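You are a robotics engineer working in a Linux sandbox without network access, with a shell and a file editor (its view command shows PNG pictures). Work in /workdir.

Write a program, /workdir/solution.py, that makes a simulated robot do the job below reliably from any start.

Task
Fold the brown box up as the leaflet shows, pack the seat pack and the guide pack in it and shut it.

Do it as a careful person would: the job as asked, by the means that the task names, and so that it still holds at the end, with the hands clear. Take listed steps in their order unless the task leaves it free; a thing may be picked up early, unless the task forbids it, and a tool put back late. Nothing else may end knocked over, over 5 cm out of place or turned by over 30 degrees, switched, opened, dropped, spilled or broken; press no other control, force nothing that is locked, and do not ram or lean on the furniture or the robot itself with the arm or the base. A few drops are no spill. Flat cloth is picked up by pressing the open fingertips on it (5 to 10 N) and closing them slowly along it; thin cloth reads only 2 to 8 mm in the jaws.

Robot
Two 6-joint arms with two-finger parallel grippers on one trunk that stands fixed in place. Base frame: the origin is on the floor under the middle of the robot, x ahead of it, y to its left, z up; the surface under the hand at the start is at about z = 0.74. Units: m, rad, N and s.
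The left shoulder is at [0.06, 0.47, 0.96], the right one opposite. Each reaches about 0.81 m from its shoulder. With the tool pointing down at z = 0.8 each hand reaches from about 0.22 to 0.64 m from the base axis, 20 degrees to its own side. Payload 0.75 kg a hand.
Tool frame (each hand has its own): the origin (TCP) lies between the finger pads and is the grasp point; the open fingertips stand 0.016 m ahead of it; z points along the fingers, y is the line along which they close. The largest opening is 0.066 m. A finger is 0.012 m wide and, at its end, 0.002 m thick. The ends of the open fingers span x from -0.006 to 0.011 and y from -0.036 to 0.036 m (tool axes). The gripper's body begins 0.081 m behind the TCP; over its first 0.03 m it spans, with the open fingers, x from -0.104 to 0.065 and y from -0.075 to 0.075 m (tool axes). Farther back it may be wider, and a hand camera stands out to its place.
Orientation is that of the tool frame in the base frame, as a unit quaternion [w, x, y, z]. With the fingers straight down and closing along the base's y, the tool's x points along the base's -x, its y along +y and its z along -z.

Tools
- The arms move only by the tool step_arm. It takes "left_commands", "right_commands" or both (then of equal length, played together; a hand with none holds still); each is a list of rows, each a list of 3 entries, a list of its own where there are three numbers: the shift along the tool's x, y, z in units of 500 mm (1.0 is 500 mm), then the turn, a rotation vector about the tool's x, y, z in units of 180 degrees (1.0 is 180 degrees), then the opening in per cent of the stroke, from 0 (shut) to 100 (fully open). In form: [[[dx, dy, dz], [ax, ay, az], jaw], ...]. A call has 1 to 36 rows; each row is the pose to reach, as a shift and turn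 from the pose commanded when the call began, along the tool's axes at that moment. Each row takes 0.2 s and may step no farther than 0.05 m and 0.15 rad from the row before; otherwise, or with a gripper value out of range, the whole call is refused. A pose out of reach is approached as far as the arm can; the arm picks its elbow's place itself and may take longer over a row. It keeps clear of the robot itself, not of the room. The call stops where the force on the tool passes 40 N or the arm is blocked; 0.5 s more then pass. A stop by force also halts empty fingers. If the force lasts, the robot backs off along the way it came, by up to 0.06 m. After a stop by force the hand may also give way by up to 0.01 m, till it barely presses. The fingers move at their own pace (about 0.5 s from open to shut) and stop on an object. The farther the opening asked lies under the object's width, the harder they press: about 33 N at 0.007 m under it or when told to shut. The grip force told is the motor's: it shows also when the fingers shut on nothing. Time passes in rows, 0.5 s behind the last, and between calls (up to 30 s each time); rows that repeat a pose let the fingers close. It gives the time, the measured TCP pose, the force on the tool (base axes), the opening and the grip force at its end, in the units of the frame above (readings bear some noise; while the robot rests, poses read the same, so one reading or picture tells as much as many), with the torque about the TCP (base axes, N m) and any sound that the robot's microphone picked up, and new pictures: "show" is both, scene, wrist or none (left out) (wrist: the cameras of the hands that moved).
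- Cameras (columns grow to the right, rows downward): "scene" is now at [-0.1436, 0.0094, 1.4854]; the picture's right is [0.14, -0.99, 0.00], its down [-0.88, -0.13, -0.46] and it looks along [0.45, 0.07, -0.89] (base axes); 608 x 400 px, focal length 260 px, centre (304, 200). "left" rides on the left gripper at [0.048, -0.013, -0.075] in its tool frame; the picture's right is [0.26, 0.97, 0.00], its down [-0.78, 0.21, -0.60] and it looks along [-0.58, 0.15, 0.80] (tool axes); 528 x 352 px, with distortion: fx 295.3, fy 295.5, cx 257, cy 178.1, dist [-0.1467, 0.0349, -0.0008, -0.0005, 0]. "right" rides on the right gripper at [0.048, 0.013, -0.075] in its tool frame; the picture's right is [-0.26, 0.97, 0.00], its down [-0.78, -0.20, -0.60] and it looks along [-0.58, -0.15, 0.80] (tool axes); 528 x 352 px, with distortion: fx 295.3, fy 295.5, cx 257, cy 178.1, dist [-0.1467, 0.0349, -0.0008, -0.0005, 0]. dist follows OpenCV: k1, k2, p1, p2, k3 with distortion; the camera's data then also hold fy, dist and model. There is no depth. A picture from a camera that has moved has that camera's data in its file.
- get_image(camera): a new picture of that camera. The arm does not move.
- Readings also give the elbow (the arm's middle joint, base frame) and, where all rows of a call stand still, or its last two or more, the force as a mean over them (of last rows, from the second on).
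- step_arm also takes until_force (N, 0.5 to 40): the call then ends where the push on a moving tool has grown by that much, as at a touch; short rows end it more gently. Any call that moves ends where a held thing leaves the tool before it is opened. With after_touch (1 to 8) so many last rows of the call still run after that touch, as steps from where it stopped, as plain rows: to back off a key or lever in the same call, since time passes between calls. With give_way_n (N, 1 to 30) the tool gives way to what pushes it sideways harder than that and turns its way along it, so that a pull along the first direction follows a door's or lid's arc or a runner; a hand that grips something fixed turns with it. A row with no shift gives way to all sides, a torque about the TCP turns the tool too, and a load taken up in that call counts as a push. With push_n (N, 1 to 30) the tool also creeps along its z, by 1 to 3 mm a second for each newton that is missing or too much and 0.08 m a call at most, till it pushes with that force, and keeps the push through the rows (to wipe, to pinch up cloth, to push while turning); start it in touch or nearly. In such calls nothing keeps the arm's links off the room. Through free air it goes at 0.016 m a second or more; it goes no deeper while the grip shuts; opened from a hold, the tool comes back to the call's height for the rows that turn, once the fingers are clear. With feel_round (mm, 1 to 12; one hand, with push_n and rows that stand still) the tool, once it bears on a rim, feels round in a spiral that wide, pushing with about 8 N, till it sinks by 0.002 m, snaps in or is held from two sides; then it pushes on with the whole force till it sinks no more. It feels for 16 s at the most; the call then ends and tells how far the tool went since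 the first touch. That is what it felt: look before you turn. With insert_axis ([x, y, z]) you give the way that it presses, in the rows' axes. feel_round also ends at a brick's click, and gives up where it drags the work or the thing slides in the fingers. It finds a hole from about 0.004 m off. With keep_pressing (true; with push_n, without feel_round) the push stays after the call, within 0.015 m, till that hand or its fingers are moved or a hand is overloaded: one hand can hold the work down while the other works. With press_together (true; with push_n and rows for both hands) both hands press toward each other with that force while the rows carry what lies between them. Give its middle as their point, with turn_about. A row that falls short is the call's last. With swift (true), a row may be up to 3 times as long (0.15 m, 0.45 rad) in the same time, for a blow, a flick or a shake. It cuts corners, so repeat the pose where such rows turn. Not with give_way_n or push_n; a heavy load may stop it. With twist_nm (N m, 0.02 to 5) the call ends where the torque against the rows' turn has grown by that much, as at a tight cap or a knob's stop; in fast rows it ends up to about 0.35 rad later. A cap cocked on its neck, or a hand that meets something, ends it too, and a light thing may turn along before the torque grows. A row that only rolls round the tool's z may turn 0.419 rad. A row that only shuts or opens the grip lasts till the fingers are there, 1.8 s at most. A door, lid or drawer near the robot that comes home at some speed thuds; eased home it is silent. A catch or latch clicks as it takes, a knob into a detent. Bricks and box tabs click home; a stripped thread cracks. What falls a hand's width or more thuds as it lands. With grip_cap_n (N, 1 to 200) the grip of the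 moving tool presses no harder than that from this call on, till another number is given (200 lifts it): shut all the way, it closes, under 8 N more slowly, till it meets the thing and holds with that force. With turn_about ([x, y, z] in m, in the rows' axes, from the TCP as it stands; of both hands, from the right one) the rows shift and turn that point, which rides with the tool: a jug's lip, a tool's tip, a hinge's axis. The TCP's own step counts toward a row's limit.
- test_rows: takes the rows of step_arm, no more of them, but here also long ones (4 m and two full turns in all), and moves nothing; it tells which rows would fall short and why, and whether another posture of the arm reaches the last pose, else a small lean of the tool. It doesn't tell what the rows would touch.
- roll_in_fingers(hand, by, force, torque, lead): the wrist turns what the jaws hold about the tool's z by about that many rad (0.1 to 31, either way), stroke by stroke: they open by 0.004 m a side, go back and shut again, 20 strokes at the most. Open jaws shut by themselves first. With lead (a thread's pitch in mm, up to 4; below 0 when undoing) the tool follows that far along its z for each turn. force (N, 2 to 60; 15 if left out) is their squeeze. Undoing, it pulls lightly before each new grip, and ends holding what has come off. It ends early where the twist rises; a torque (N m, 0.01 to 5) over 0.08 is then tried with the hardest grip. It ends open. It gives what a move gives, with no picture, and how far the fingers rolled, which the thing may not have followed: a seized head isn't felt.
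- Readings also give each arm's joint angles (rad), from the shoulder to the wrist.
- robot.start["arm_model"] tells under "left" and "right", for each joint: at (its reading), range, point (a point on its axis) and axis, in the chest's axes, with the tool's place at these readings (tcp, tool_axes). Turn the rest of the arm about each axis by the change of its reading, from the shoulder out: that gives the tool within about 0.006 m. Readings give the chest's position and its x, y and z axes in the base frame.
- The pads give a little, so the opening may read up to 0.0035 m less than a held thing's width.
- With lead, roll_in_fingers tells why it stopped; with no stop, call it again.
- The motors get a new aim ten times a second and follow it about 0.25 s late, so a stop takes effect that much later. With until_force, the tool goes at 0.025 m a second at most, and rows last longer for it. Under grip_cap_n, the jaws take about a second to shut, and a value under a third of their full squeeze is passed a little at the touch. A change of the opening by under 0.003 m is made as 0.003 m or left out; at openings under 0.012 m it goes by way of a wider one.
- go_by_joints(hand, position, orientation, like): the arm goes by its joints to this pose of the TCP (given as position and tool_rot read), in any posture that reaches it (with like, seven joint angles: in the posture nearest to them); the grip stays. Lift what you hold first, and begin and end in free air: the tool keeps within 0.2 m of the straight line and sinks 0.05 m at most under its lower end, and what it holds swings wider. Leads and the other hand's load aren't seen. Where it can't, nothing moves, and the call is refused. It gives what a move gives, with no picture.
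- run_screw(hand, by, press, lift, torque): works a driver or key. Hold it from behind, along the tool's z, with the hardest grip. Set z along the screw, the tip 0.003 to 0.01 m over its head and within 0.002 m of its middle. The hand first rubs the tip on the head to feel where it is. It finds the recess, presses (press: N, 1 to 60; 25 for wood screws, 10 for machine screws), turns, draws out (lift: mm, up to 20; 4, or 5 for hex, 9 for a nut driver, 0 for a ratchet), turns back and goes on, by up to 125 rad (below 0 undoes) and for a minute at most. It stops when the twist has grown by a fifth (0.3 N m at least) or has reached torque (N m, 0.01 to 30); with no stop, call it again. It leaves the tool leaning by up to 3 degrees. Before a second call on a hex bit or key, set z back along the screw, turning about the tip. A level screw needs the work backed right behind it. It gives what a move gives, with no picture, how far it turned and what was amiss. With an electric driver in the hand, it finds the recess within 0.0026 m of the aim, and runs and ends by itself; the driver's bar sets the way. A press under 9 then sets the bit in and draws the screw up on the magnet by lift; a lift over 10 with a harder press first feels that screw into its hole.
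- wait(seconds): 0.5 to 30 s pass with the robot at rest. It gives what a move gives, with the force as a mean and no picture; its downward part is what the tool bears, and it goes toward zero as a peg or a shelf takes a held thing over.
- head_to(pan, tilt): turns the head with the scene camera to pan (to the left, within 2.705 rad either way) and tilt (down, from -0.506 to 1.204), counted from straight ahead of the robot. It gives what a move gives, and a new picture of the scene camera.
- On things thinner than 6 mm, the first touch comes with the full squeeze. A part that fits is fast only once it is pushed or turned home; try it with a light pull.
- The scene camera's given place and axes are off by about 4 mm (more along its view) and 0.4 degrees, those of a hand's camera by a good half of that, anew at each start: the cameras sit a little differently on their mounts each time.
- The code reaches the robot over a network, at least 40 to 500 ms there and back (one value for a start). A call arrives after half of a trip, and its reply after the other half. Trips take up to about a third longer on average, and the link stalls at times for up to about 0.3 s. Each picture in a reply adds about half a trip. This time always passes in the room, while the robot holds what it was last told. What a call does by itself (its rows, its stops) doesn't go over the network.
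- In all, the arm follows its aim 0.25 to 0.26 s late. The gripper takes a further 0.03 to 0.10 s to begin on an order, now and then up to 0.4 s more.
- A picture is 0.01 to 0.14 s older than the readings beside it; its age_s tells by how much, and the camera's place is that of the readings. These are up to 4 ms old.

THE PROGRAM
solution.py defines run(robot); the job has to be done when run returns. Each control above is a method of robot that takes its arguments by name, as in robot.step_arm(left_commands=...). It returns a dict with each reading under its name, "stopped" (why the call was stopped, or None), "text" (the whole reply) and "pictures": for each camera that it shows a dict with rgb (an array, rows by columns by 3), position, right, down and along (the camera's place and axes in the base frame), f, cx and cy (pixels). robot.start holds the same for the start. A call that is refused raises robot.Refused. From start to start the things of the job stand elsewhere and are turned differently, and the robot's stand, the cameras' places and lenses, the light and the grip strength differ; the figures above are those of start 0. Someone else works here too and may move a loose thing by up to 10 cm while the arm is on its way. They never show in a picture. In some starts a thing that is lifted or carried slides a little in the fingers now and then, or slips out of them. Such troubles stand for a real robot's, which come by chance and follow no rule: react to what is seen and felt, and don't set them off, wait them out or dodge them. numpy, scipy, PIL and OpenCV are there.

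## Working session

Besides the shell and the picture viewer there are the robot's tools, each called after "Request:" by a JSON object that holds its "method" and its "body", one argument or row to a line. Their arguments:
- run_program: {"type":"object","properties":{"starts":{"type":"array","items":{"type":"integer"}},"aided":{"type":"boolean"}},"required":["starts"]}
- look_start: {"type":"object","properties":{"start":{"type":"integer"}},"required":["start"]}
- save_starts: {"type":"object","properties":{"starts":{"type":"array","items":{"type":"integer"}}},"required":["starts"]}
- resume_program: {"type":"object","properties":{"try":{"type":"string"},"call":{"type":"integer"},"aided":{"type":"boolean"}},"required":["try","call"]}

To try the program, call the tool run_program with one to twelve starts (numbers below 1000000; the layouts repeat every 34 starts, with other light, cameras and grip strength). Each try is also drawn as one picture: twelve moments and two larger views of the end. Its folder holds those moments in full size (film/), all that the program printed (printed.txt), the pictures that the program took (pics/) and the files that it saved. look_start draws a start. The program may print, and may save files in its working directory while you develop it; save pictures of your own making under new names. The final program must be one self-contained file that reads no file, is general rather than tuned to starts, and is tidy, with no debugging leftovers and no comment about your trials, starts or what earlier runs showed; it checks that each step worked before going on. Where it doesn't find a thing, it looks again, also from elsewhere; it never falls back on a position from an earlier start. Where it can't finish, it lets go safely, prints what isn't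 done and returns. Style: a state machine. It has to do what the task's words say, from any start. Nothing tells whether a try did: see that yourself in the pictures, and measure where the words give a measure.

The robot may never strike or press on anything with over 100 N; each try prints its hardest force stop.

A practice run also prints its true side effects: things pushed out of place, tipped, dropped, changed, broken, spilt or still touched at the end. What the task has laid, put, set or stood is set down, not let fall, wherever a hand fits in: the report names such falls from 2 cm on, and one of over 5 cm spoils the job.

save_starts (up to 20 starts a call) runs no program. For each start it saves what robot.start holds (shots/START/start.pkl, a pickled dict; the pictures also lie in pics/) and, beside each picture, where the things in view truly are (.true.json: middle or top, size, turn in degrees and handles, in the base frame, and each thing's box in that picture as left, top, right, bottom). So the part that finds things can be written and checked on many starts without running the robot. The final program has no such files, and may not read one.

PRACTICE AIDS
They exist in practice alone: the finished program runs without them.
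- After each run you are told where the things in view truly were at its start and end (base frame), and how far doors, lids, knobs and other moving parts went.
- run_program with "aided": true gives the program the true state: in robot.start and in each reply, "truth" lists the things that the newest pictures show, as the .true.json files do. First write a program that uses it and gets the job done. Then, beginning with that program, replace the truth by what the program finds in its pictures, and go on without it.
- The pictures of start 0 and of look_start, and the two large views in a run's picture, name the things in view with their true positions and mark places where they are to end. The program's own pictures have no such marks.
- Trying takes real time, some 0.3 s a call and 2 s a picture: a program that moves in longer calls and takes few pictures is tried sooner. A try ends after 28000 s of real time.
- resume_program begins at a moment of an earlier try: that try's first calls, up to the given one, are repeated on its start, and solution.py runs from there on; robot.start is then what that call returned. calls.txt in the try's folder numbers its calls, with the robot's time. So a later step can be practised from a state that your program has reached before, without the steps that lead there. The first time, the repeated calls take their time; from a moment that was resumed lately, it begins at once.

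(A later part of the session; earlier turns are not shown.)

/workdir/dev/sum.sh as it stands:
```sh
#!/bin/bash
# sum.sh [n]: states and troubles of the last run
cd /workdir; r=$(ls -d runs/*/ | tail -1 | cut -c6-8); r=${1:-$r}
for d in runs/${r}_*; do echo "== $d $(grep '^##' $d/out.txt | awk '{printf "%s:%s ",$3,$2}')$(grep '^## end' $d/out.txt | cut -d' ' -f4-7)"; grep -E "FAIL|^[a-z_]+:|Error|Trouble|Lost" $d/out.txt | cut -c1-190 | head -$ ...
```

Request:
{"method": "run_program", "body": {
  "starts": [0,6,12,20,10,17],
  "aided": true
}}

```text
start 0: the program ran to its end; ended at 1260 s after 438 calls; force stops 1, the hardest at 40 N; side effects: none; picture: runs/063_start0/film.png
truly, at the start (base frame, m): brown box middle [0.401, -0.208, 0.741], turned 135.0 degrees; seat pack middle [0.349, 0.057, 0.752], turned -95.0 degrees; brown box inside top [0.4, -0.209, 0.743], turned 135.0 degrees; guide pack middle [0.487, 0.136, 0.75], turned -49.0 degrees; brown box back wall middle [0.335, -0.274, 0.741], turned to -0.0 degrees (shut 90.0, open 0.0); brown box left back ear middle [0.409, -0.346, 0.741], turned to 0.0 degrees (shut 90.0, open 0.0); brown box lid middle [0.273, -0.336, 0.741], turned to 0.0 degrees (shut 90.0, open 0.0); brown box left side middle [0.474, -0.281, 0.741], turned to 0.0 degrees (shut 90.0, open 0.0); brown box left lid wing middle [0.337, -0.404, 0.741], turned to 0.0 degrees (shut 90.0, open 0.0); brown box right back ear middle [0.263, -0.201, 0.741], turned to 0.0 degrees (shut 90.0, open 0.0); brown box right side middle [0.329, -0.135, 0.741], turned to 0.0 degrees (shut 90.0, open 0.0); brown box right lid wing middle [0.205, -0.272, 0.741], turned to 0.0 degrees (shut 90.0, open 0.0); brown box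 front wall middle [0.467, -0.142, 0.741], turned to -0.0 degrees (shut 90.0, open 0.0); brown box lid flap middle [0.214, -0.395, 0.741], turned to 0.0 degrees (shut 90.0, open 0.0); brown box left front ear middle [0.542, -0.214, 0.741], turned to -0.0 degrees (shut 90.0, open 0.0); brown box wall top middle [0.485, -0.124, 0.741], turned to -0.0 degrees (shut 90.0, open 0.0)
truly, at the end (base frame, m): brown box inside top [0.366, 0.026, 0.743], turned 180.0 degrees; brown box wall top middle [0.366, 0.096, 0.785], turned to 89.0 degrees (shut 90.0, open 0.0); brown box front wall middle [0.366, 0.099, 0.763], turned to 89.3 degrees (shut 90.0, open 0.0); brown box back wall middle [0.365, -0.044, 0.763], turned to 90.5 degrees (shut 90.0, open 0.0); brown box inner wall middle [0.366, 0.092, 0.763], turned to 90.1 degrees (shut 90.0, open 0.0); brown box lid middle [0.366, 0.023, 0.781], turned to 92.3 degrees (shut 90.0, open 0.0); brown box right side middle [0.284, 0.028, 0.763], turned to 89.4 degrees (shut 90.0, open 0.0); brown box left side middle [0.447, 0.027, 0.763], turned to 89.5 degrees (shut 90.0, open 0.0); leaflet middle [0.712, -0.148, 0.873], turned -84.0 degrees
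truly, parts that move: brown box back wall turns from 90 (shut) to 0 (open) degrees: -0 at the start, -0.8 to 90.6 on the way, 90.5 at the end; brown box left back ear turns from 90 (shut) to 0 (open) degrees: 0 at the start, -18.3 to 146.6 on the way, 89.5 at the end; brown box lid turns from 90 (shut) to 0 (open) degrees: 0 at the start, -2.2 to 93.5 on the way, 92.3 at the end; brown box left side turns from 90 (shut) to 0 (open) degrees: 0 at the start, 0 to 142.4 on the way, 89.5 at the end; brown box left lid wing turns from 90 (shut) to 0 (open) degrees: 0 at the start, 0 to 144.5 on the way, 87.5 at the end; brown box right back ear turns from 90 (shut) to 0 (open) degrees: 0 at the start, -7.4 to 146.4 on the way, 89.5 at the end; brown box right side turns from 90 (shut) to 0 (open) degrees: 0 at the start, 0 to 142.8 on the way, 89.4 at the end; brown box right lid wing turns from 90 (shut) to 0 (open) degrees: 0 at the start, -0.3 to 144.5 on the way, 87.5 at the end

start 6: the program ran to its end; ended at 671 s after 270 calls; force stops 5, the hardest at 40 N; side effects: none; picture: runs/063_start6/film.png
truly, at the start (base frame, m): brown box middle [0.425, -0.033, 0.741], turned -150.0 degrees; seat pack middle [0.401, 0.2, 0.752], turned -104.0 degrees; brown box inside top [0.426, -0.034, 0.743], turned -150.0 degrees; guide pack middle [0.525, 0.198, 0.75], turned -83.0 degrees; brown box right side middle [0.336, -0.085, 0.741], turned to 0.0 degrees (shut 90.0, open 0.0); brown box right back ear middle [0.383, -0.165, 0.741], turned to 0.0 degrees (shut 90.0, open 0.0); brown box right front ear middle [0.288, -0.003, 0.741], turned to -0.0 degrees (shut 90.0, open 0.0); brown box back wall middle [0.473, -0.113, 0.741], turned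 to -0.0 degrees (shut 90.0, open 0.0); brown box front wall middle [0.378, 0.048, 0.741], turned to -0.0 degrees (shut 90.0, open 0.0); brown box wall top middle [0.366, 0.069, 0.741], turned to -0.0 degrees (shut 90.0, open 0.0); brown box right lid wing middle [0.438, -0.239, 0.741], turned to 0.0 degrees (shut 90.0, open 0.0); brown box inner wall middle [0.353, 0.09, 0.741], turned to 0.0 degrees (shut 90.0, open 0.0); brown box lid middle [0.517, -0.189, 0.741], turned to 0.0 degrees (shut 90.0, open 0.0); brown box left side middle [0.514, 0.019, 0.741], turned to 0.0 degrees (shut 90.0, open 0.0); brown box left front ear middle [0.466, 0.102, 0.741], turned to -0.0 degrees (shut 90.0, open 0.0); brown box left back ear middle [0.561, -0.061, 0.741], turned to 0.0 degrees (shut 90.0, open 0.0)
truly, at the end (base frame, m): brown box middle [0.377, -0.19, 0.742], turned -177.0 degrees; seat pack middle [0.447, 0.246, 0.752], turned -103.0 degrees; brown box inside top [0.378, -0.192, 0.743], turned -177.0 degrees; guide pack middle [0.346, 0.252, 0.75], turned -91.0 degrees; brown box right front ear middle [0.285, -0.099, 0.762], turned to -4.0 degrees (shut 90.0, open 0.0); brown box right side middle [0.292, -0.194, 0.763], turned to 78.4 degrees (shut 90.0, open 0.0); brown box front wall middle [0.373, -0.097, 0.742], turned to 0.0 degrees (shut 90.0, open 0.0); brown box wall top middle [0.372, -0.072, 0.742], turned to -0.0 degrees (shut 90.0, open 0.0); brown box inner wall middle [0.371, -0.047, 0.741], turned to 0.0 degrees (shut 90.0, open 0.0); brown box left side middle [0.461, -0.186, 0.763], turned to 84.1 degrees (shut 90.0, open 0.0); brown box right back ear middle [0.292, -0.286, 0.762], turned to -9.3 degrees (shut 90.0, open 0.0); brown box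 back wall middle [0.382, -0.283, 0.742], turned to 0.0 degrees (shut 90.0, open 0.0); brown box left back ear middle [0.466, -0.278, 0.763], turned to -0.5 degrees (shut 90.0, open 0.0); brown box right lid wing middle [0.293, -0.378, 0.742], turned to 0.0 degrees (shut 90.0, open 0.0); brown box lid middle [0.386, -0.371, 0.742], turned to -0.0 degrees (shut 90.0, open 0.0); brown box left lid wing middle [0.48, -0.369, 0.742], turned to 0.0 degrees (shut 90.0, open 0.0)
truly, parts that move: brown box right side turns from 90 (shut) to 0 (open) degrees: 0 at the start, 0 to 144.1 on the way, 78.4 at the end; brown box right back ear turns from 90 (shut) to 0 (open) degrees: 0 at the start, -9.4 to 1.4 on the way, -9.3 at the end; brown box right front ear turns from 90 (shut) to 0 (open) degrees: -0 at the start, -22.7 to -0 on the way, -4 at the end; brown box back wall turns from 90 (shut) to 0 (open) degrees: -0 at the start, -1.4 to 0.2 on the way, 0 at the end; brown box front wall turns from 90 (shut) to 0 (open) degrees: -0 at the start, -1.9 to 7.1 on the way, 0 at the end; brown box wall top turns from 90 (shut) to 0 (open) degrees: -0 at the start, -0.1 to 1 on the way, -0 at the end; brown box right lid wing turns from 90 (shut) to 0 (open) degrees: 0 at the start, 0 to 0.1 on the way, 0 at the end; brown box inner wall turns from 90 (shut) to 0 (open) degrees: 0 at the start, 0 to 1 on the way, 0 at the end

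start 12: the program ran to its end; ended at 1045 s after 441 calls; force stops 2, the hardest at 40 N; side effects: none; picture: runs/063_start12/film.png
truly, at the start (base frame, m): brown box middle [0.529, -0.181, 0.741], turned 2.0 degrees; seat pack middle [0.43, 0.244, 0.752], turned 84.0 degrees; brown box inside top [0.529, -0.179, 0.743], turned 2.0 degrees; guide pack middle [0.548, 0.283, 0.75], turned 121.0 degrees; brown box left back ear middle [0.422, -0.093, 0.741], turned to 0.0 degrees (shut 90.0, open 0.0); brown box left side middle [0.426, -0.185, 0.741], turned to 0.0 degrees (shut 90.0, open 0.0); brown box left lid wing middle [0.428, -0.001, 0.741], turned to 0.0 degrees (shut 90.0, open 0.0); brown box left front ear middle [0.43, -0.281, 0.741], turned to -0.0 degrees (shut 90.0, open 0.0); brown box back wall middle [0.525, -0.088, 0.741], turned to -0.0 degrees (shut 90.0, open 0.0); brown box lid flap middle [0.518, 0.083, 0.741], turned to 0.0 degrees (shut 90.0, open 0.0); brown box lid middle [0.521, 0.0, 0.741], turned to 0.0 degrees (shut 90.0, open 0.0); brown box front wall middle [0.533, -0.274, 0.741], turned to -0.0 degrees (shut 90.0, open 0.0); brown box wall top middle [0.534, -0.299, 0.741], turned to -0.0 degrees (shut 90.0, open 0.0); brown box inner wall middle [0.535, -0.324, 0.741], turned to 0.0 degrees (shut 90.0, open 0.0); brown box right back ear middle [0.628, -0.084, 0.741], turned to 0.0 degrees (shut 90.0, open 0.0); brown box right side middle [0.632, -0.177, 0.741], turned to 0.0 degrees (shut 90.0, open 0.0)
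truly, at the end (base frame, m): brown box inside top [0.371, 0.029, 0.743], turned -180.0 degrees; brown box wall top middle [0.371, 0.099, 0.785], turned to 90.6 degrees (shut 90.0, open 0.0); brown box front wall middle [0.371, 0.103, 0.763], turned to 89.3 degrees (shut 90.0, open 0.0); brown box back wall middle [0.371, -0.04, 0.763], turned to 90.5 degrees (shut 90.0, open 0.0); brown box inner wall middle [0.371, 0.096, 0.763], turned to 88.5 degrees (shut 90.0, open 0.0); brown box lid middle [0.371, 0.026, 0.781], turned to 92.3 degrees (shut 90.0, open 0.0); brown box right side middle [0.29, 0.031, 0.763], turned to 89.4 degrees (shut 90.0, open 0.0); brown box left side middle [0.453, 0.031, 0.763], turned to 89.5 degrees (shut 90.0, open 0.0)
truly, parts that move: brown box left back ear turns from 90 (shut) to 0 (open) degrees: 0 at the start, -18.7 to 147.5 on the way, 86.9 at the end; brown box left side turns from 90 (shut) to 0 (open) degrees: 0 at the start, 0 to 142.6 on the way, 89.5 at the end; brown box left lid wing turns from 90 (shut) to 0 (open) degrees: 0 at the start, 0 to 144.5 on the way, 87.5 at the end; brown box left front ear turns from 90 (shut) to 0 (open) degrees: -0 at the start, -18.7 to 146.5 on the way, 89.5 at the end; brown box back wall turns from 90 (shut) to 0 (open) degrees: -0 at the start, -0.9 to 90.6 on the way, 90.5 at the end; brown box lid flap turns from 90 (shut) to 0 (open) degrees: 0 at the start, -11.7 to 133.8 on the way, 88 at the end; brown box lid turns from 90 (shut) to 0 (open) degrees: 0 at the start, -1.7 to 92.3 on the way, 92.3 at the end; brown box front wall turns from 90 (shut) to 0 (open) degrees: -0 at the start, -2.9 to 91.3 on the way, 89.3 at the end

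start 20: the program ran to its end; ended at 1278 s after 584 calls; force stops 1, the hardest at 40 N; side effects: none; picture: runs/063_start20/film.png
truly, at the start (base frame, m): brown box middle [0.342, -0.165, 0.741], turned 15.0 degrees; seat pack middle [0.316, 0.238, 0.752], turned -174.0 degrees; brown box inside top [0.342, -0.163, 0.743], turned 15.0 degrees; guide pack middle [0.436, 0.153, 0.75], turned -103.0 degrees; brown box left side middle [0.243, -0.192, 0.741], turned to 0.0 degrees (shut 90.0, open 0.0); brown box front wall middle [0.367, -0.255, 0.741], turned to -0.0 degrees (shut 90.0, open 0.0); brown box back wall middle [0.318, -0.075, 0.741], turned to -0.0 degrees (shut 90.0, open 0.0); brown box lid flap middle [0.273, 0.09, 0.741], turned to 0.0 degrees (shut 90.0, open 0.0); brown box left front ear middle [0.268, -0.284, 0.741], turned to -0.0 degrees (shut 90.0, open 0.0); brown box left back ear middle [0.219, -0.103, 0.741], turned to 0.0 degrees (shut 90.0, open 0.0); brown box wall top middle [0.374, -0.279, 0.741], turned to -0.0 degrees (shut 90.0, open 0.0); brown box lid middle [0.295, 0.01, 0.741], turned to 0.0 degrees (shut 90.0, open 0.0); brown box right side middle [0.442, -0.138, 0.741], turned to 0.0 degrees (shut 90.0, open 0.0); brown box inner wall middle [0.38, -0.303, 0.741], turned to 0.0 degrees (shut 90.0, open 0.0); brown box right lid wing middle [0.384, 0.037, 0.741], turned to 0.0 degrees (shut 90.0, open 0.0); brown box left lid wing middle [0.204, -0.012, 0.741], turned to 0.0 degrees (shut 90.0, open 0.0)
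truly, at the end (base frame, m): brown box middle [0.384, -0.062, 0.741], turned 179.0 degrees; seat pack middle [0.316, 0.238, 0.752], turned -174.0 degrees; brown box inside top [0.384, -0.064, 0.743], turned 179.0 degrees; guide pack middle [0.428, 0.253, 0.75], turned -90.0 degrees; brown box lid flap middle [0.38, -0.327, 0.742], turned to 0.0 degrees (shut 90.0, open 0.0); brown box lid middle [0.381, -0.243, 0.742], turned to 0.0 degrees (shut 90.0, open 0.0); brown box right lid wing middle [0.288, -0.244, 0.742], turned to 0.5 degrees (shut 90.0, open 0.0); brown box left lid wing middle [0.474, -0.247, 0.742], turned to 0.4 degrees (shut 90.0, open 0.0); brown box wall top middle [0.385, 0.035, 0.779], turned to 57.4 degrees (shut 90.0, open 0.0); brown box inner wall middle [0.385, 0.016, 0.794], turned to 34.9 degrees (shut 90.0, open 0.0); brown box back wall middle [0.382, -0.155, 0.741], turned to 0.0 degrees (shut 90.0, open 0.0); brown box right back ear middle [0.324, -0.131, 0.765], turned to 86.3 degrees (shut 90.0, open 0.0); brown box left back ear middle [0.441, -0.133, 0.765], turned to 85.9 degrees (shut 90.0, open 0.0); brown box front wall middle [0.385, 0.023, 0.759], turned to 52.5 degrees (shut 90.0, open 0.0); brown box right front ear middle [0.329, 0.009, 0.765], turned to 86.5 degrees (shut 90.0, open 0.0); brown box left front ear middle [0.441, 0.007, 0.765], turned to 87.2 degrees (shut 90.0, open 0.0)
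truly, parts that move: brown box left side turns from 90 (shut) to 0 (open) degrees: 0 at the start, 0 to 143 on the way, 85.7 at the end; brown box front wall turns from 90 (shut) to 0 (open) degrees: -0 at the start, -2.1 to 90.9 on the way, 52.5 at the end; brown box back wall turns from 90 (shut) to 0 (open) degrees: -0 at the start, -0.9 to 0.4 on the way, 0 at the end; brown box lid flap turns from 90 (shut) to 0 (open) degrees: 0 at the start, 0 to 0 on the way, 0 at the end; brown box left front ear turns from 90 (shut) to 0 (open) degrees: -0 at the start, -19.9 to 146.4 on the way, 87.2 at the end; brown box left back ear turns from 90 (shut) to 0 (open) degrees: 0 at the start, -19.9 to 146.4 on the way, 85.9 at the end; brown box wall top turns from 90 (shut) to 0 (open) degrees: -0 at the start, -0.1 to 98.2 on the way, 57.4 at the end; brown box lid turns from 90 (shut) to 0 (open) degrees: 0 at the start, -0.2 to 0.2 on the way, 0 at the end

start 10: the program ran to its end; ended at 1323 s after 462 calls; force stops 0; side effects: none; picture: runs/063_start10/film.png
truly, at the start (base frame, m): brown box middle [0.471, -0.151, 0.741], turned -163.0 degrees; seat pack middle [0.432, 0.154, 0.752], turned 30.0 degrees; brown box inside top [0.472, -0.152, 0.743], turned -163.0 degrees; guide pack middle [0.589, 0.186, 0.75], turned -53.0 degrees; brown box right side middle [0.373, -0.181, 0.741], turned to 0.0 degrees (shut 90.0, open 0.0); brown box right back ear middle [0.4, -0.269, 0.741], turned to 0.0 degrees (shut 90.0, open 0.0); brown box right front ear middle [0.345, -0.09, 0.741], turned to -0.0 degrees (shut 90.0, open 0.0); brown box back wall middle [0.499, -0.24, 0.741], turned to -0.0 degrees (shut 90.0, open 0.0); brown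 box front wall middle [0.444, -0.061, 0.741], turned to -0.0 degrees (shut 90.0, open 0.0); brown box wall top middle [0.437, -0.038, 0.741], turned to -0.0 degrees (shut 90.0, open 0.0); brown box right lid wing middle [0.437, -0.354, 0.741], turned to 0.0 degrees (shut 90.0, open 0.0); brown box inner wall middle [0.429, -0.014, 0.741], turned to 0.0 degrees (shut 90.0, open 0.0); brown box lid middle [0.525, -0.324, 0.741], turned to 0.0 degrees (shut 90.0, open 0.0); brown box left side middle [0.57, -0.12, 0.741], turned to 0.0 degrees (shut 90.0, open 0.0); brown box left back ear middle [0.597, -0.209, 0.741], turned to 0.0 degrees (shut 90.0, open 0.0); brown box left front ear middle [0.542, -0.029, 0.741], turned to -0.0 degrees (shut 90.0, open 0.0)
truly, at the end (base frame, m): brown box inside top [0.372, 0.032, 0.743], turned -180.0 degrees; brown box wall top middle [0.371, 0.102, 0.785], turned to 89.1 degrees (shut 90.0, open 0.0); brown box front wall middle [0.371, 0.106, 0.763], turned to 89.3 degrees (shut 90.0, open 0.0); brown box back wall middle [0.372, -0.038, 0.763], turned to 89.5 degrees (shut 90.0, open 0.0); brown box inner wall middle [0.371, 0.099, 0.763], turned to 89.9 degrees (shut 90.0, open 0.0); brown box lid middle [0.372, 0.029, 0.782], turned to 92.8 degrees (shut 90.0, open 0.0); brown box right side middle [0.29, 0.033, 0.763], turned to 89.4 degrees (shut 90.0, open 0.0); brown box left side middle [0.453, 0.034, 0.763], turned to 89.4 degrees (shut 90.0, open 0.0)
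truly, parts that move: brown box right side turns from 90 (shut) to 0 (open) degrees: 0 at the start, 0 to 142.8 on the way, 89.4 at the end; brown box right back ear turns from 90 (shut) to 0 (open) degrees: 0 at the start, -19.2 to 146.5 on the way, 89.5 at the end; brown box right front ear turns from 90 (shut) to 0 (open) degrees: -0 at the start, -19.2 to 145.4 on the way, 89.5 at the end; brown box back wall turns from 90 (shut) to 0 (open) degrees: -0 at the start, -1.1 to 90.6 on the way, 89.5 at the end; brown box front wall turns from 90 (shut) to 0 (open) degrees: -0 at the start, -3.4 to 91.7 on the way, 89.3 at the end; brown box wall top turns from 90 (shut) to 0 (open) degrees: -0 at the start, -0.1 to 93.8 on the way, 89.1 at the end; brown box right lid wing turns from 90 (shut) to 0 (open) degrees: 0 at the start, -0.2 to 144.5 on the way, 87.5 at the end; brown box inner wall turns from 90 (shut) to 0 (open) degrees: 0 at the start, 0 to 120.5 on the way, 89.9 at the end

start 17: the program ran to its end; ended at 1048 s after 484 calls; force stops 0; side effects: none; picture: runs/063_start17/film.png
truly, at the start (base frame, m): brown box middle [0.388, 0.015, 0.741], turned 175.0 degrees; seat pack middle [0.349, 0.347, 0.752], turned 72.0 degrees; brown box inside top [0.388, 0.013, 0.743], turned 175.0 degrees; guide pack middle [0.453, 0.274, 0.75], turned -45.0 degrees; brown box right side middle [0.285, 0.024, 0.741], turned to 0.0 degrees (shut 90.0, open 0.0); brown box right back ear middle [0.277, -0.068, 0.741], turned to 0.0 degrees (shut 90.0, open 0.0); brown box back wall middle [0.38, -0.078, 0.741], turned to -0.0 degrees (shut 90.0, open 0.0); brown box right front ear middle [0.293, 0.119, 0.741], turned to -0.0 degrees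 (shut 90.0, open 0.0); brown box right lid wing middle [0.279, -0.16, 0.741], turned to 0.0 degrees (shut 90.0, open 0.0); brown box front wall middle [0.396, 0.108, 0.741], turned to -0.0 degrees (shut 90.0, open 0.0); brown box lid middle [0.372, -0.166, 0.741], turned to 0.0 degrees (shut 90.0, open 0.0); brown box inner wall middle [0.4, 0.157, 0.741], turned to 0.0 degrees (shut 90.0, open 0.0); brown box wall top middle [0.398, 0.133, 0.741], turned to -0.0 degrees (shut 90.0, open 0.0); brown box left side middle [0.491, 0.006, 0.741], turned to 0.0 degrees (shut 90.0, open 0.0); brown box left back ear middle [0.482, -0.086, 0.741], turned to 0.0 degrees (shut 90.0, open 0.0); brown box left front ear middle [0.498, 0.101, 0.741], turned to -0.0 degrees (shut 90.0, open 0.0)
truly, at the end (base frame, m): brown box middle [0.38, -0.07, 0.741], turned 178.0 degrees; seat pack middle [0.349, 0.347, 0.752], turned 72.0 degrees; brown box inside top [0.38, -0.071, 0.743], turned 178.0 degrees; guide pack middle [0.453, 0.274, 0.75], turned -45.0 degrees; brown box lid flap middle [0.371, -0.334, 0.742], turned to 0.0 degrees (shut 90.0, open 0.0); brown box lid middle [0.374, -0.251, 0.742], turned to 0.0 degrees (shut 90.0, open 0.0); brown box right lid wing middle [0.281, -0.25, 0.742], turned to 0.1 degrees (shut 90.0, open 0.0); brown box left lid wing middle [0.467, -0.257, 0.742], turned to 0.1 degrees (shut 90.0, open 0.0); brown box wall top middle [0.383, 0.027, 0.779], turned to 57.3 degrees (shut 90.0, open 0.0); brown box inner wall middle [0.383, 0.009, 0.794], turned to 34.8 degrees (shut 90.0, open 0.0); brown box back wall middle [0.377, -0.163, 0.741], turned to -0.0 degrees (shut 90.0, open 0.0); brown box right back ear middle [0.319, -0.137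, 0.765], turned to 86.0 degrees (shut 90.0, open 0.0); brown box left back ear middle [0.436, -0.141, 0.765], turned to 85.7 degrees (shut 90.0, open 0.0); brown box front wall middle [0.383, 0.015, 0.759], turned to 52.4 degrees (shut 90.0, open 0.0); brown box right front ear middle [0.326, 0.002, 0.765], turned to 86.8 degrees (shut 90.0, open 0.0); brown box left front ear middle [0.438, -0.001, 0.765], turned to 85.8 degrees (shut 90.0, open 0.0)
truly, parts that move: brown box right side turns from 90 (shut) to 0 (open) degrees: 0 at the start, 0 to 142.9 on the way, 85.6 at the end; brown box right back ear turns from 90 (shut) to 0 (open) degrees: 0 at the start, -7.3 to 146.5 on the way, 86 at the end; brown box back wall turns from 90 (shut) to 0 (open) degrees: -0 at the start, -0.9 to 0.4 on the way, -0 at the end; brown box right front ear turns from 90 (shut) to 0 (open) degrees: -0 at the start, -19.5 to 145.8 on the way, 86.8 at the end; brown box right lid wing turns from 90 (shut) to 0 (open) degrees: 0 at the start, 0 to 0.2 on the way, 0.1 at the end; brown box front wall turns from 90 (shut) to 0 (open) degrees: -0 at the start, -4.1 to 91 on the way, 52.4 at the end; brown box lid turns from 90 (shut) to 0 (open) degrees: 0 at the start, -0.2 to 0.2 on the way, 0 at the end; brown box inner wall turns from 90 (shut) to 0 (open) degrees: 0 at the start, 0 to 61.5 on the way, 34.8 at the end
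```

```bash
cd /workdir; dev/sum.sh
```

```text
== runs/063_start0 look:0 calibrate:5 clear_table:49 turn_blank:74 raise_sides:74 fold_ears:165 crease_front:216 roll_front:239 latch_front:258 crease_back:283 fold_lid:295 pack:340 shut:370 recover:400 look:403 shut:405 recover:419 look:422 shut:424 438:end t 1259 real 1329
 v 370 pack guide sl FAIL 0.47/45 s1 moved[0 0 0] err[8.3 -1.0 0.0]  |  
shut: the lid is not shut
shut: the lid is not shut
== runs/063_start10 look:0 calibrate:5 clear_table:49 turn_blank:74 raise_sides:74 fold_ears:150 crease_front:201 roll_front:224 latch_front:245 crease_back:269 fold_lid:281 pack:326 shut:356 recover:386 look:389 shut:391 recover:405 look:408 shut:410 recover:424 look:427 shut:429 recover:443 look:446 shut:448 462:end t 1322 real 1359
shut: the lid is not shut
shut: the lid is not shut
shut: the lid is not shut
shut: the lid is not shut
shut: the lid is not shut
== runs/063_start12 look:0 calibrate:5 clear_table:49 turn_blank:52 raise_sides:111 fold_ears:189 crease_front:240 roll_front:263 latch_front:283 crease_back:308 fold_lid:320 pack:365 recover:387 look:394 pack:397 shut:412 441:end t 1045 real 1134
 v 387 grip.approach guide sl FAIL 0.39/62 s0 moved[0 0 0] err[-28.3 -19.1 9.7]  |  
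pack: the guide pack is not where it was
 v 412 pack guide sl FAIL 0.56/36 s1 moved[0 0 0] err[1.8 -2.8 3.8]  |  
== runs/063_start17 look:0 calibrate:5 clear_table:49 turn_blank:52 raise_sides:52 fold_ears:138 crease_front:189 roll_front:212 latch_front:231 recover:261 look:264 crease_front:266 roll_front:277 latch_front:286 recover:314 look:317 crease_front:319 roll_front:320 recover:329 look:338 crease_front:340 roll_front:341 latch_front:350 recover:378 look:381 crease_front:383 roll_front:394 latch_front:403 recover:431 look:434 crease_front:436 roll_front:447 latch_front:456 484:end t 1048 real 1126
latch_front: the front wall has not latched
latch_front: the front wall has not latched
roll_front: the left hand reads a width of 16.0 mm
latch_front: the front wall has not latched
latch_front: the front wall has not latched
latch_front: the front wall has not latched
== runs/063_start20 look:0 calibrate:5 clear_table:49 recover:55 look:62 clear_table:64 recover:66 look:71 clear_table:74 turn_blank:88 raise_sides:181 fold_ears:258 crease_front:309 roll_front:332 latch_front:351 recover:381 look:384 crease_front:386 roll_front:397 latch_front:406 recover:435 look:438 crease_front:440 roll_front:441 latch_front:450 recover:478 look:481 crease_front:483 roll_front:494 latch_front:503 recover:531 look:534 crease_front:536 roll_front:547 latch_front:556 584:end t 1278 real 1356
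clear_table: the left hand reads a width of 0.0 mm
 v 66 clear_table guide s FAIL 0.00/50 s0 moved[0 0 0] err[33.3 -84.2 -2.3]  |  
clear_table: the guide pack is not where it was
latch_front: the front wall has not latched
latch_front: the front wall has not latched
latch_front: the front wall has not latched
latch_front: the front wall has not latched
latch_front: the front wall has not latched
== runs/063_start6 look:0 calibrate:5 clear_table:49 recover:54 look:61 clear_table:64 turn_blank:78 raise_sides:78 fold_ears:154 recover:182 look:192 fold_ears:194 recover:203 look:213 fold_ears:215 recover:224 look:234 fold_ears:236 recover:245 look:255 fold_ears:257 270:end t 670 real 610
 v 54 grip.approach seat  sl FAIL 0.01/68 s0 moved[0 0 0] err[-43.5 -43.4 -1.4]  |  
clear_table: the seat pack is not where it was
fold_ears: the right hand reads a width of 0.0 mm
fold_ears: the right hand reads a width of 0.0 mm
fold_ears: the right hand reads a width of 0.0 mm
fold_ears: the right hand reads a width of 0.0 mm
fold_ears: the right hand reads a width of 0.0 mm
```

```bash
cd /workdir; for s in 17 20 10 12 0; do echo "=== $s"; awk '/^## .* roll_front/{n++} n==1' runs/063_start$s/out.txt | grep -E "roll_front l|latch_front l" | cut -c1-140 | sed -n '9,16p'; done; echo; sed -n '/^## 277 roll_front/,/^## 286/p' runs/063_start17/out.txt | cut -c1-150
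```

```text
=== 17
  m 228 roll_front l[-30.5 80.5 63.1] e[0 -0 -1] F[1 -6 -9] w41.8 front 90 
  m 229 roll_front l[-29.7 68.8 58.8] e[1 -0 -2] F[1 -6 -8] w41.8 top 19 inner 12 fe+ 95 fe- 95 
  m 230 roll_front l[-29.9 62.9 54.9] e[1 1 -2] F[2 -8 -11] w41.9 top 31 
  m 231 roll_front l[-30.8 60.8 33.1] e[-1 -7 4] F[-3 3 7] w13.9 top 98 inner 56 side+ 91 side- 91 fe+ 91 fe- 91 
  m 232 latch_front l[-30.8 60.8 33.5] e[0 -0 0] F[-0 -2 -3] w14.6  
  m 233 latch_front l[-30.7 60.0 29.6] e[0 -1 8] F[1 -2 -10] w16.0  
  m 234 latch_front l[-31.0 59.6 26.7] e[-0 -0 9] F[1 -3 -10] w17.3  
  m 235 latch_front l[-31.1 59.0 23.2] e[-0 -1 8] F[1 -2 -9] w18.9  
=== 20
  m 348 roll_front l[-31.0 81.2 64.0] e[0 0 0] F[1 -6 -5] w42.9 front 91 
  m 349 roll_front l[-29.6 69.8 58.1] e[1 1 -1] F[-0 -5 -9] w42.9 top 20 inner 12 fe+ 93 fe- 93 
  m 350 roll_front l[-29.8 62.6 53.4] e[1 2 -3] F[1 -8 -11] w42.9 top 34 
  m 351 roll_front l[-30.0 63.1 31.6] e[-0 -5 3] F[-3 3 6] w14.3 top 98 inner 56 side+ 91 side- 91 fe- 91 
  m 352 latch_front l[-30.2 63.0 31.6] e[-0 -0 -0] F[0 -2 -1] w14.6 fe+ 90 
  m 353 latch_front l[-29.6 62.6 29.3] e[1 -0 10] F[1 -3 -9] w15.6  
  m 354 latch_front l[-29.2 62.0 26.3] e[0 -1 9] F[1 -2 -7] w16.9  
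  m 355 latch_front l[-29.3 61.3 23.2] e[-0 -1 9] F[1 -3 -8] w18.2  
=== 10
  m 240 roll_front l[-31.5 101.7 64.5] e[-1 -2 1] F[2 -6 -8] w40.3 front 73 fe- 86 
  m 241 roll_front l[-29.7 88.7 65.3] e[0 -2 1] F[3 -9 -6] w40.3 front 83 top 7 fe+ 88 fe- 88 
  m 242 roll_front l[-29.8 80.6 63.2] e[0 -1 -0] F[3 -9 -8] w40.3 front 89 
  m 243 roll_front l[-29.2 69.4 59.6] e[1 -0 -0] F[2 -9 -10] w40.3 front 91 top 16 inner 12 fe+ 102 fe- 97 
  m 244 roll_front l[-29.5 61.9 55.2] e[1 -0 -0] F[2 -7 -8] w40.5 top 29 side+ 84 fe+ 106 fe- 99 
  m 245 roll_front l[-29.8 63.8 33.8] e[0 -4 5] F[-2 1 4] w11.9 front 89 top 50 inner 112 side+ 86 side- 86 fe+ 90 fe- 90 
  m 246 latch_front l[-30.0 63.8 33.9] e[-0 0 0] F[0 -3 -1] w12.3  
  m 247 latch_front l[-33.0 64.8 18.6] e[-3 1 -3] F[-1 1 -3] w10.1 top 56 inner 120 
=== 12
  m 279 roll_front l[-32.1 88.8 64.3] e[-0 -2 1] F[-0 -2 -3] w41.4 front 84 fe+ 89 fe- 89 
  m 280 roll_front l[-31.1 80.1 63.6] e[-1 -1 0] F[-0 -2 -4] w41.4 front 91 fe- 90 
  m 281 roll_front l[-28.1 70.2 59.0] e[2 0 -0] F[1 -8 -9] w41.4 top 17 inner 12 fe+ 98 fe- 97 
  m 282 roll_front l[-28.3 63.5 54.8] e[3 2 -0] F[1 -8 -12] w41.8 box[385 -57 3] top 30 fe+ 100 fe- 99 
  m 283 roll_front l[-29.4 65.3 30.5] e[1 -3 2] F[-2 -0 3] w8.9 top 68 inner 110 side+ 88 side- 88 fe+ 90 fe- 90 
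  m 284 latch_front l[-29.4 65.3 30.5] e[0 -0 0] F[0 -2 -4] w8.9  
  m 285 latch_front l[-29.0 65.7 23.6] e[0 0 5] F[-0 -1 -8] w8.9 top 69 
  m 286 latch_front l[-29.1 65.5 22.9] e[-0 -0 -1] F[-0 1 -3] w8.9  
=== 0
  m 255 roll_front l[-28.8 80.7 63.5] e[1 -1 -1] F[0 -5 -8] w40.5 front 91 top 8 fe+ 91 
  m 256 roll_front l[-29.5 70.1 59.1] e[1 1 -1] F[1 -8 -9] w40.5 top 20 inner 12 side- 84 fe+ 101 fe- 104 
  m 257 roll_front l[-29.5 62.6 53.8] e[2 1 -2] F[2 -8 -10] w40.6 top 36 fe+ 102 fe- 106 
  m 258 roll_front l[-30.0 66.0 31.3] e[-0 -2 3] F[-1 -1 1] w11.4 box[375 -65 2] top 54 inner 114 side+ 87 side- 87 fe+ 90 fe- 90 
  m 259 latch_front l[-30.2 66.9 30.9] e[-0 1 -0] F[-1 -1 0] w9.4 top 55 inner 120 
  m 260 latch_front l[-32.5 67.4 17.3] e[-2 1 -2] F[-0 0 -7] w9.2 top 59 
  m 261 latch_front l[-33.4 67.3 16.3] e[-1 -0 -1] F[0 -0 -4] w8.8 top 60 
  m 273 latch_front l[-32.2 70.8 13.2] e[-0 0 -1] F[-1 2 -3] w9.2 top 81 inner 99 side- 89 heard: click, click

## 277 roll_front t 589 real 623  
  m 278 press.approach r[-20.0 -29.3 38.8] e[0 -0 -1] F[2 4 -4] w65.9  
 v 280 press.approach brown sr ok 0.96/284 s0 moved[0 -0 -0] err[2.3 4.0 0.1] top 37/57 inner 55/34 |  
  m 281 roll_front.press r[-18.6 -11.5 3.7] e[1 0 0] F[-0 -0 -12] w65.9  
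  m 282 roll_front.approach l[-31.4 116.4 86.4] e[-1 1 -2] F[2 -5 -5] w57.9  
 v 284 roll_front.approach brown sl ok 0.97/248 s1 moved[-0 -0 0] err[2.1 4.1 0.4] top 38/57 inner 54/34 |  
  m 285 roll_front l[-31.5 48.1 56.6] e[-1 -2 1] F[-1 -3 -3] w58.2 front 90 top 56 
  m 286 roll_front l[-33.8 60.2 29.6] e[-4 -8 1] F[-3 5 8] w15.7 box[383 -59 0] top 98 inner 59 side+ 90 side- 90 
## 286 latch_front t 613 real 648  
```

```bash
cd /workdir; sed -n '/^## 78 raise_sides/,/^## 203/p' runs/063_start6/out.txt | tail -62 | cut -c1-170 | grep -v "approach r"
```

```text
 v 131 raise_sides.pinch brown sr ok 0.99/195 s0 moved[3 -0 1] err[2.8 2.8 0.2]  |  
 v 134 pinch.approach brown sr ok 1.00/186 s0 moved[0 -0 0] err[3.0 2.8 0.3]  |  
  m 135 raise_sides.pinch r[-94.4 -21.4 0.1] e[-2 -1 -0] F[-2 -1 -13] w66.0  
  m 136 raise_sides.pinch r[-93.1 -22.0 -0.2] e[-3 -2 -0] F[3 -1 -18] w59.0 box[386 -113 4]  
  m 137 raise_sides.pinch r[-90.7 -21.3 7.1] e[-4 -1 -1] F[3 -2 5] w55.6 side- 44 
  m 138 raise_sides.pinch r[-79.8 -21.0 14.1] e[-2 -1 -1] F[5 0 -3] w40.8 side- 88 
  m 139 raise_sides.pinch r[-71.5 -21.2 8.1] e[-3 -1 -1] F[5 0 -6] w21.3 side- 116 
  m 140 raise_sides.pinch r[-85.5 -20.0 102.4] e[1 0 0] F[0 1 -3] w65.8 box[391 -112 4] side- 59 
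 v 142 raise_sides.pinch brown sr ok 0.99/175 s1 moved[3 1 -0] err[3.2 2.8 0.2]  |  
 v 145 pinch.approach brown sr ok 0.98/176 s0 moved[0 0 -0] err[3.4 2.8 0.2]  |  
  m 146 raise_sides.pinch r[-75.0 -20.4 0.0] e[0 -0 -0] F[-1 -0 -19] w66.0  
  m 147 raise_sides.pinch r[-73.3 -21.3 0.2] e[-2 -1 0] F[-2 -2 -15] w57.7 box[389 -112 4] side- 62 
  m 148 raise_sides.pinch r[-64.4 -21.1 5.6] e[-4 -1 -0] F[1 -1 2] w39.8 side- 104 
  m 149 raise_sides.pinch r[-57.4 -20.6 10.8] e[-3 -1 -1] F[5 0 -3] w29.9 side- 132 
  m 150 raise_sides.pinch r[-54.5 -20.1 9.6] e[-3 -0 0] F[5 1 -8] w25.5 side- 141 fe- -13 
  m 152 raise_sides.pinch r[-68.0 -20.7 102.5] e[1 -1 1] F[-0 0 0] w65.5 box[392 -111 5] side- 86 fe- -9 
 v 154 raise_sides.pinch brown sr ok 0.79/242 s8 moved[1 0 0] err[3.1 2.9 0.4] side- 93/86 fe- 4/-9 be- -2/-9 | be- -9 
## 154 fold_ears t 347 real 317  
 v 157 press.approach brown sr ok 0.95/229 s0 moved[0 -0 0] err[3.3 2.8 0.4] side- 93/86 fe- 4/-9 be- -2/-9 |  
  m 158 slide.press r[1.3 -9.2 1.4] e[1 1 -1] F[-1 -1 -15] w65.3  
  m 159 slide.drag r[-14.2 -90.8 1.5] e[-2 -1 -0] F[0 -4 -7] w65.5 box[384 -193 1]  
  m 160 slide.drag r[-14.3 -91.1 1.5] e[-0 -0 -0] F[-0 0 -14] w65.5  
 v 161 slide.drag brown s ok 0.99/137 s0 moved[-0 1 0] err[3.9 3.0 0.3] side- 93/86 fe- 4/-9 be- -2/-9 |  
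  m 162 slide.lift r[1.5 -10.9 71.6] e[0 -0 0] F[-3 -3 6] w65.5  
 v 164 fold_ears.slide brown sr ok 0.95/238 s0 moved[0 -0 0] err[4.2 2.8 0.3] side- 94/86 fe- 4/-9 be- -2/-9 |  
  m 165 fold_ears.watch r[-55.4 -259.2 200.8] e[-2 -1 2] F[0 -0 1] w65.5  
  m 166 press.approach l[-2.3 178.5 32.9] e[-2 3 -3] F[2 -5 -5] w65.8  
 v 168 press.approach brown sl ok 0.90/243 s2 moved[0 -1 0] err[4.2 2.3 0.2] side- 94/86 fe- 4/-9 be- -2/-9 |  
  m 169 fold_ears.press l[-0.3 152.0 3.2] e[-0 1 -1] F[-1 1 -7] w65.8  
 v 172 grip.approach brown sr ok 0.90/180 s0 moved[-1 0 0] err[3.8 2.0 0.6] side- 94/86 fe- 4/-9 be- -2/-9 |  
  m 173 crease.grip r[82.7 100.2 23.8] e[-1 0 -3] F[-1 -1 -4] w2.1 side+ 86 
  m 174 fold_ears.crease r[65.9 43.2 27.6] e[-1 1 -1] F[1 -1 0] w2.1 front -2 top 1 side+ 84 fe+ 146 
  m 176 fold_ears.crease r[51.2 71.5 26.9] e[-0 1 -2] F[2 1 -6] w2.1 side+ 86 fe+ 86 
  m 177 crease.release r[55.7 70.5 78.7] e[1 0 -0] F[-2 -3 11] w21.1 side+ 84 
 v 180 grip.approach brown sr ok 0.87/102 s0 moved[-0 1 -0] err[3.6 2.6 0.4] side- 93/86 fe- 4/-9 be- -2/-9 |  
  m 181 crease.grip r[-78.1 106.7 36.4] e[-0 7 10] F[2 2 -16] w1.8 front 7 top -0 side- 102 tilt 7 
  m 182 fold_ears.crease r[-65.2 43.0 29.0] e[1 1 0] F[0 1 -4] w0.0 front 0 side- 86 fe- -4 
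fold_ears: the right hand reads a width of 0.0 mm
## 182 recover t 430 real 405  
  m 183 let_go.release l[0.4 181.8 42.4] e[-0 1 -2] F[-1 3 4] w65.8  
  m 184 let_go.lift l[1.5 183.0 176.9] e[1 1 -2] F[-2 3 5] w65.8  
  m 185 let_go.release r[-72.2 42.8 78.7] e[-0 1 0] F[-1 -1 7] w33.0 box[379 -194 2] side- 78 
  m 186 let_go.lift r[-73.3 44.7 178.8] e[-1 2 0] F[-3 -3 9] w33.0  
  m 188 survey.watch l[-39.0 340.9 195.7] e[0 0 -3] F[-3 3 8] w65.8  
  m 189 survey.watch r[-52.0 -258.7 201.6] e[1 0 3] F[-1 0 3] w66.0  
 v 192 recover.survey brown slr ok 0.81/686 s3 moved[-5 -2 1] err[3.2 2.0 0.4] side- 94/78 fe- 21/-4 be- 2/-9 |  
## 192 look t 460 real 432  
## 194 fold_ears t 466 real 435  
  m 195 fold_ears.watch r[-53.6 -255.7 200.2] e[0 -0 2] F[3 -0 -12] w66.0  
  m 196 press.approach l[-4.5 176.8 33.8] e[-5 2 -3] F[1 -2 1] w65.8  
 v 198 press.approach brown sl ok 0.92/239 s1 moved[0 -0 0] err[3.4 1.9 0.4] side- 94/78 fe- 21/-4 be- 2/-9 |  
  m 199 fold_ears.press l[-0.4 151.8 4.3] e[-0 1 -0] F[-1 1 -8] w65.5  
 v 202 grip.approach brown sr ok 0.86/92 s0 moved[0 0 -0] err[3.7 2.4 0.1] side- 94/78 fe- 21/-4 be- 2/-9 |  
  m 203 crease.grip r[-67.8 98.4 24.5] e[0 1 -2] F[-0 1 -9] w0.0  
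fold_ears: the right hand reads a width of 0.0 mm
## 203 recover t 490 real 459  
```

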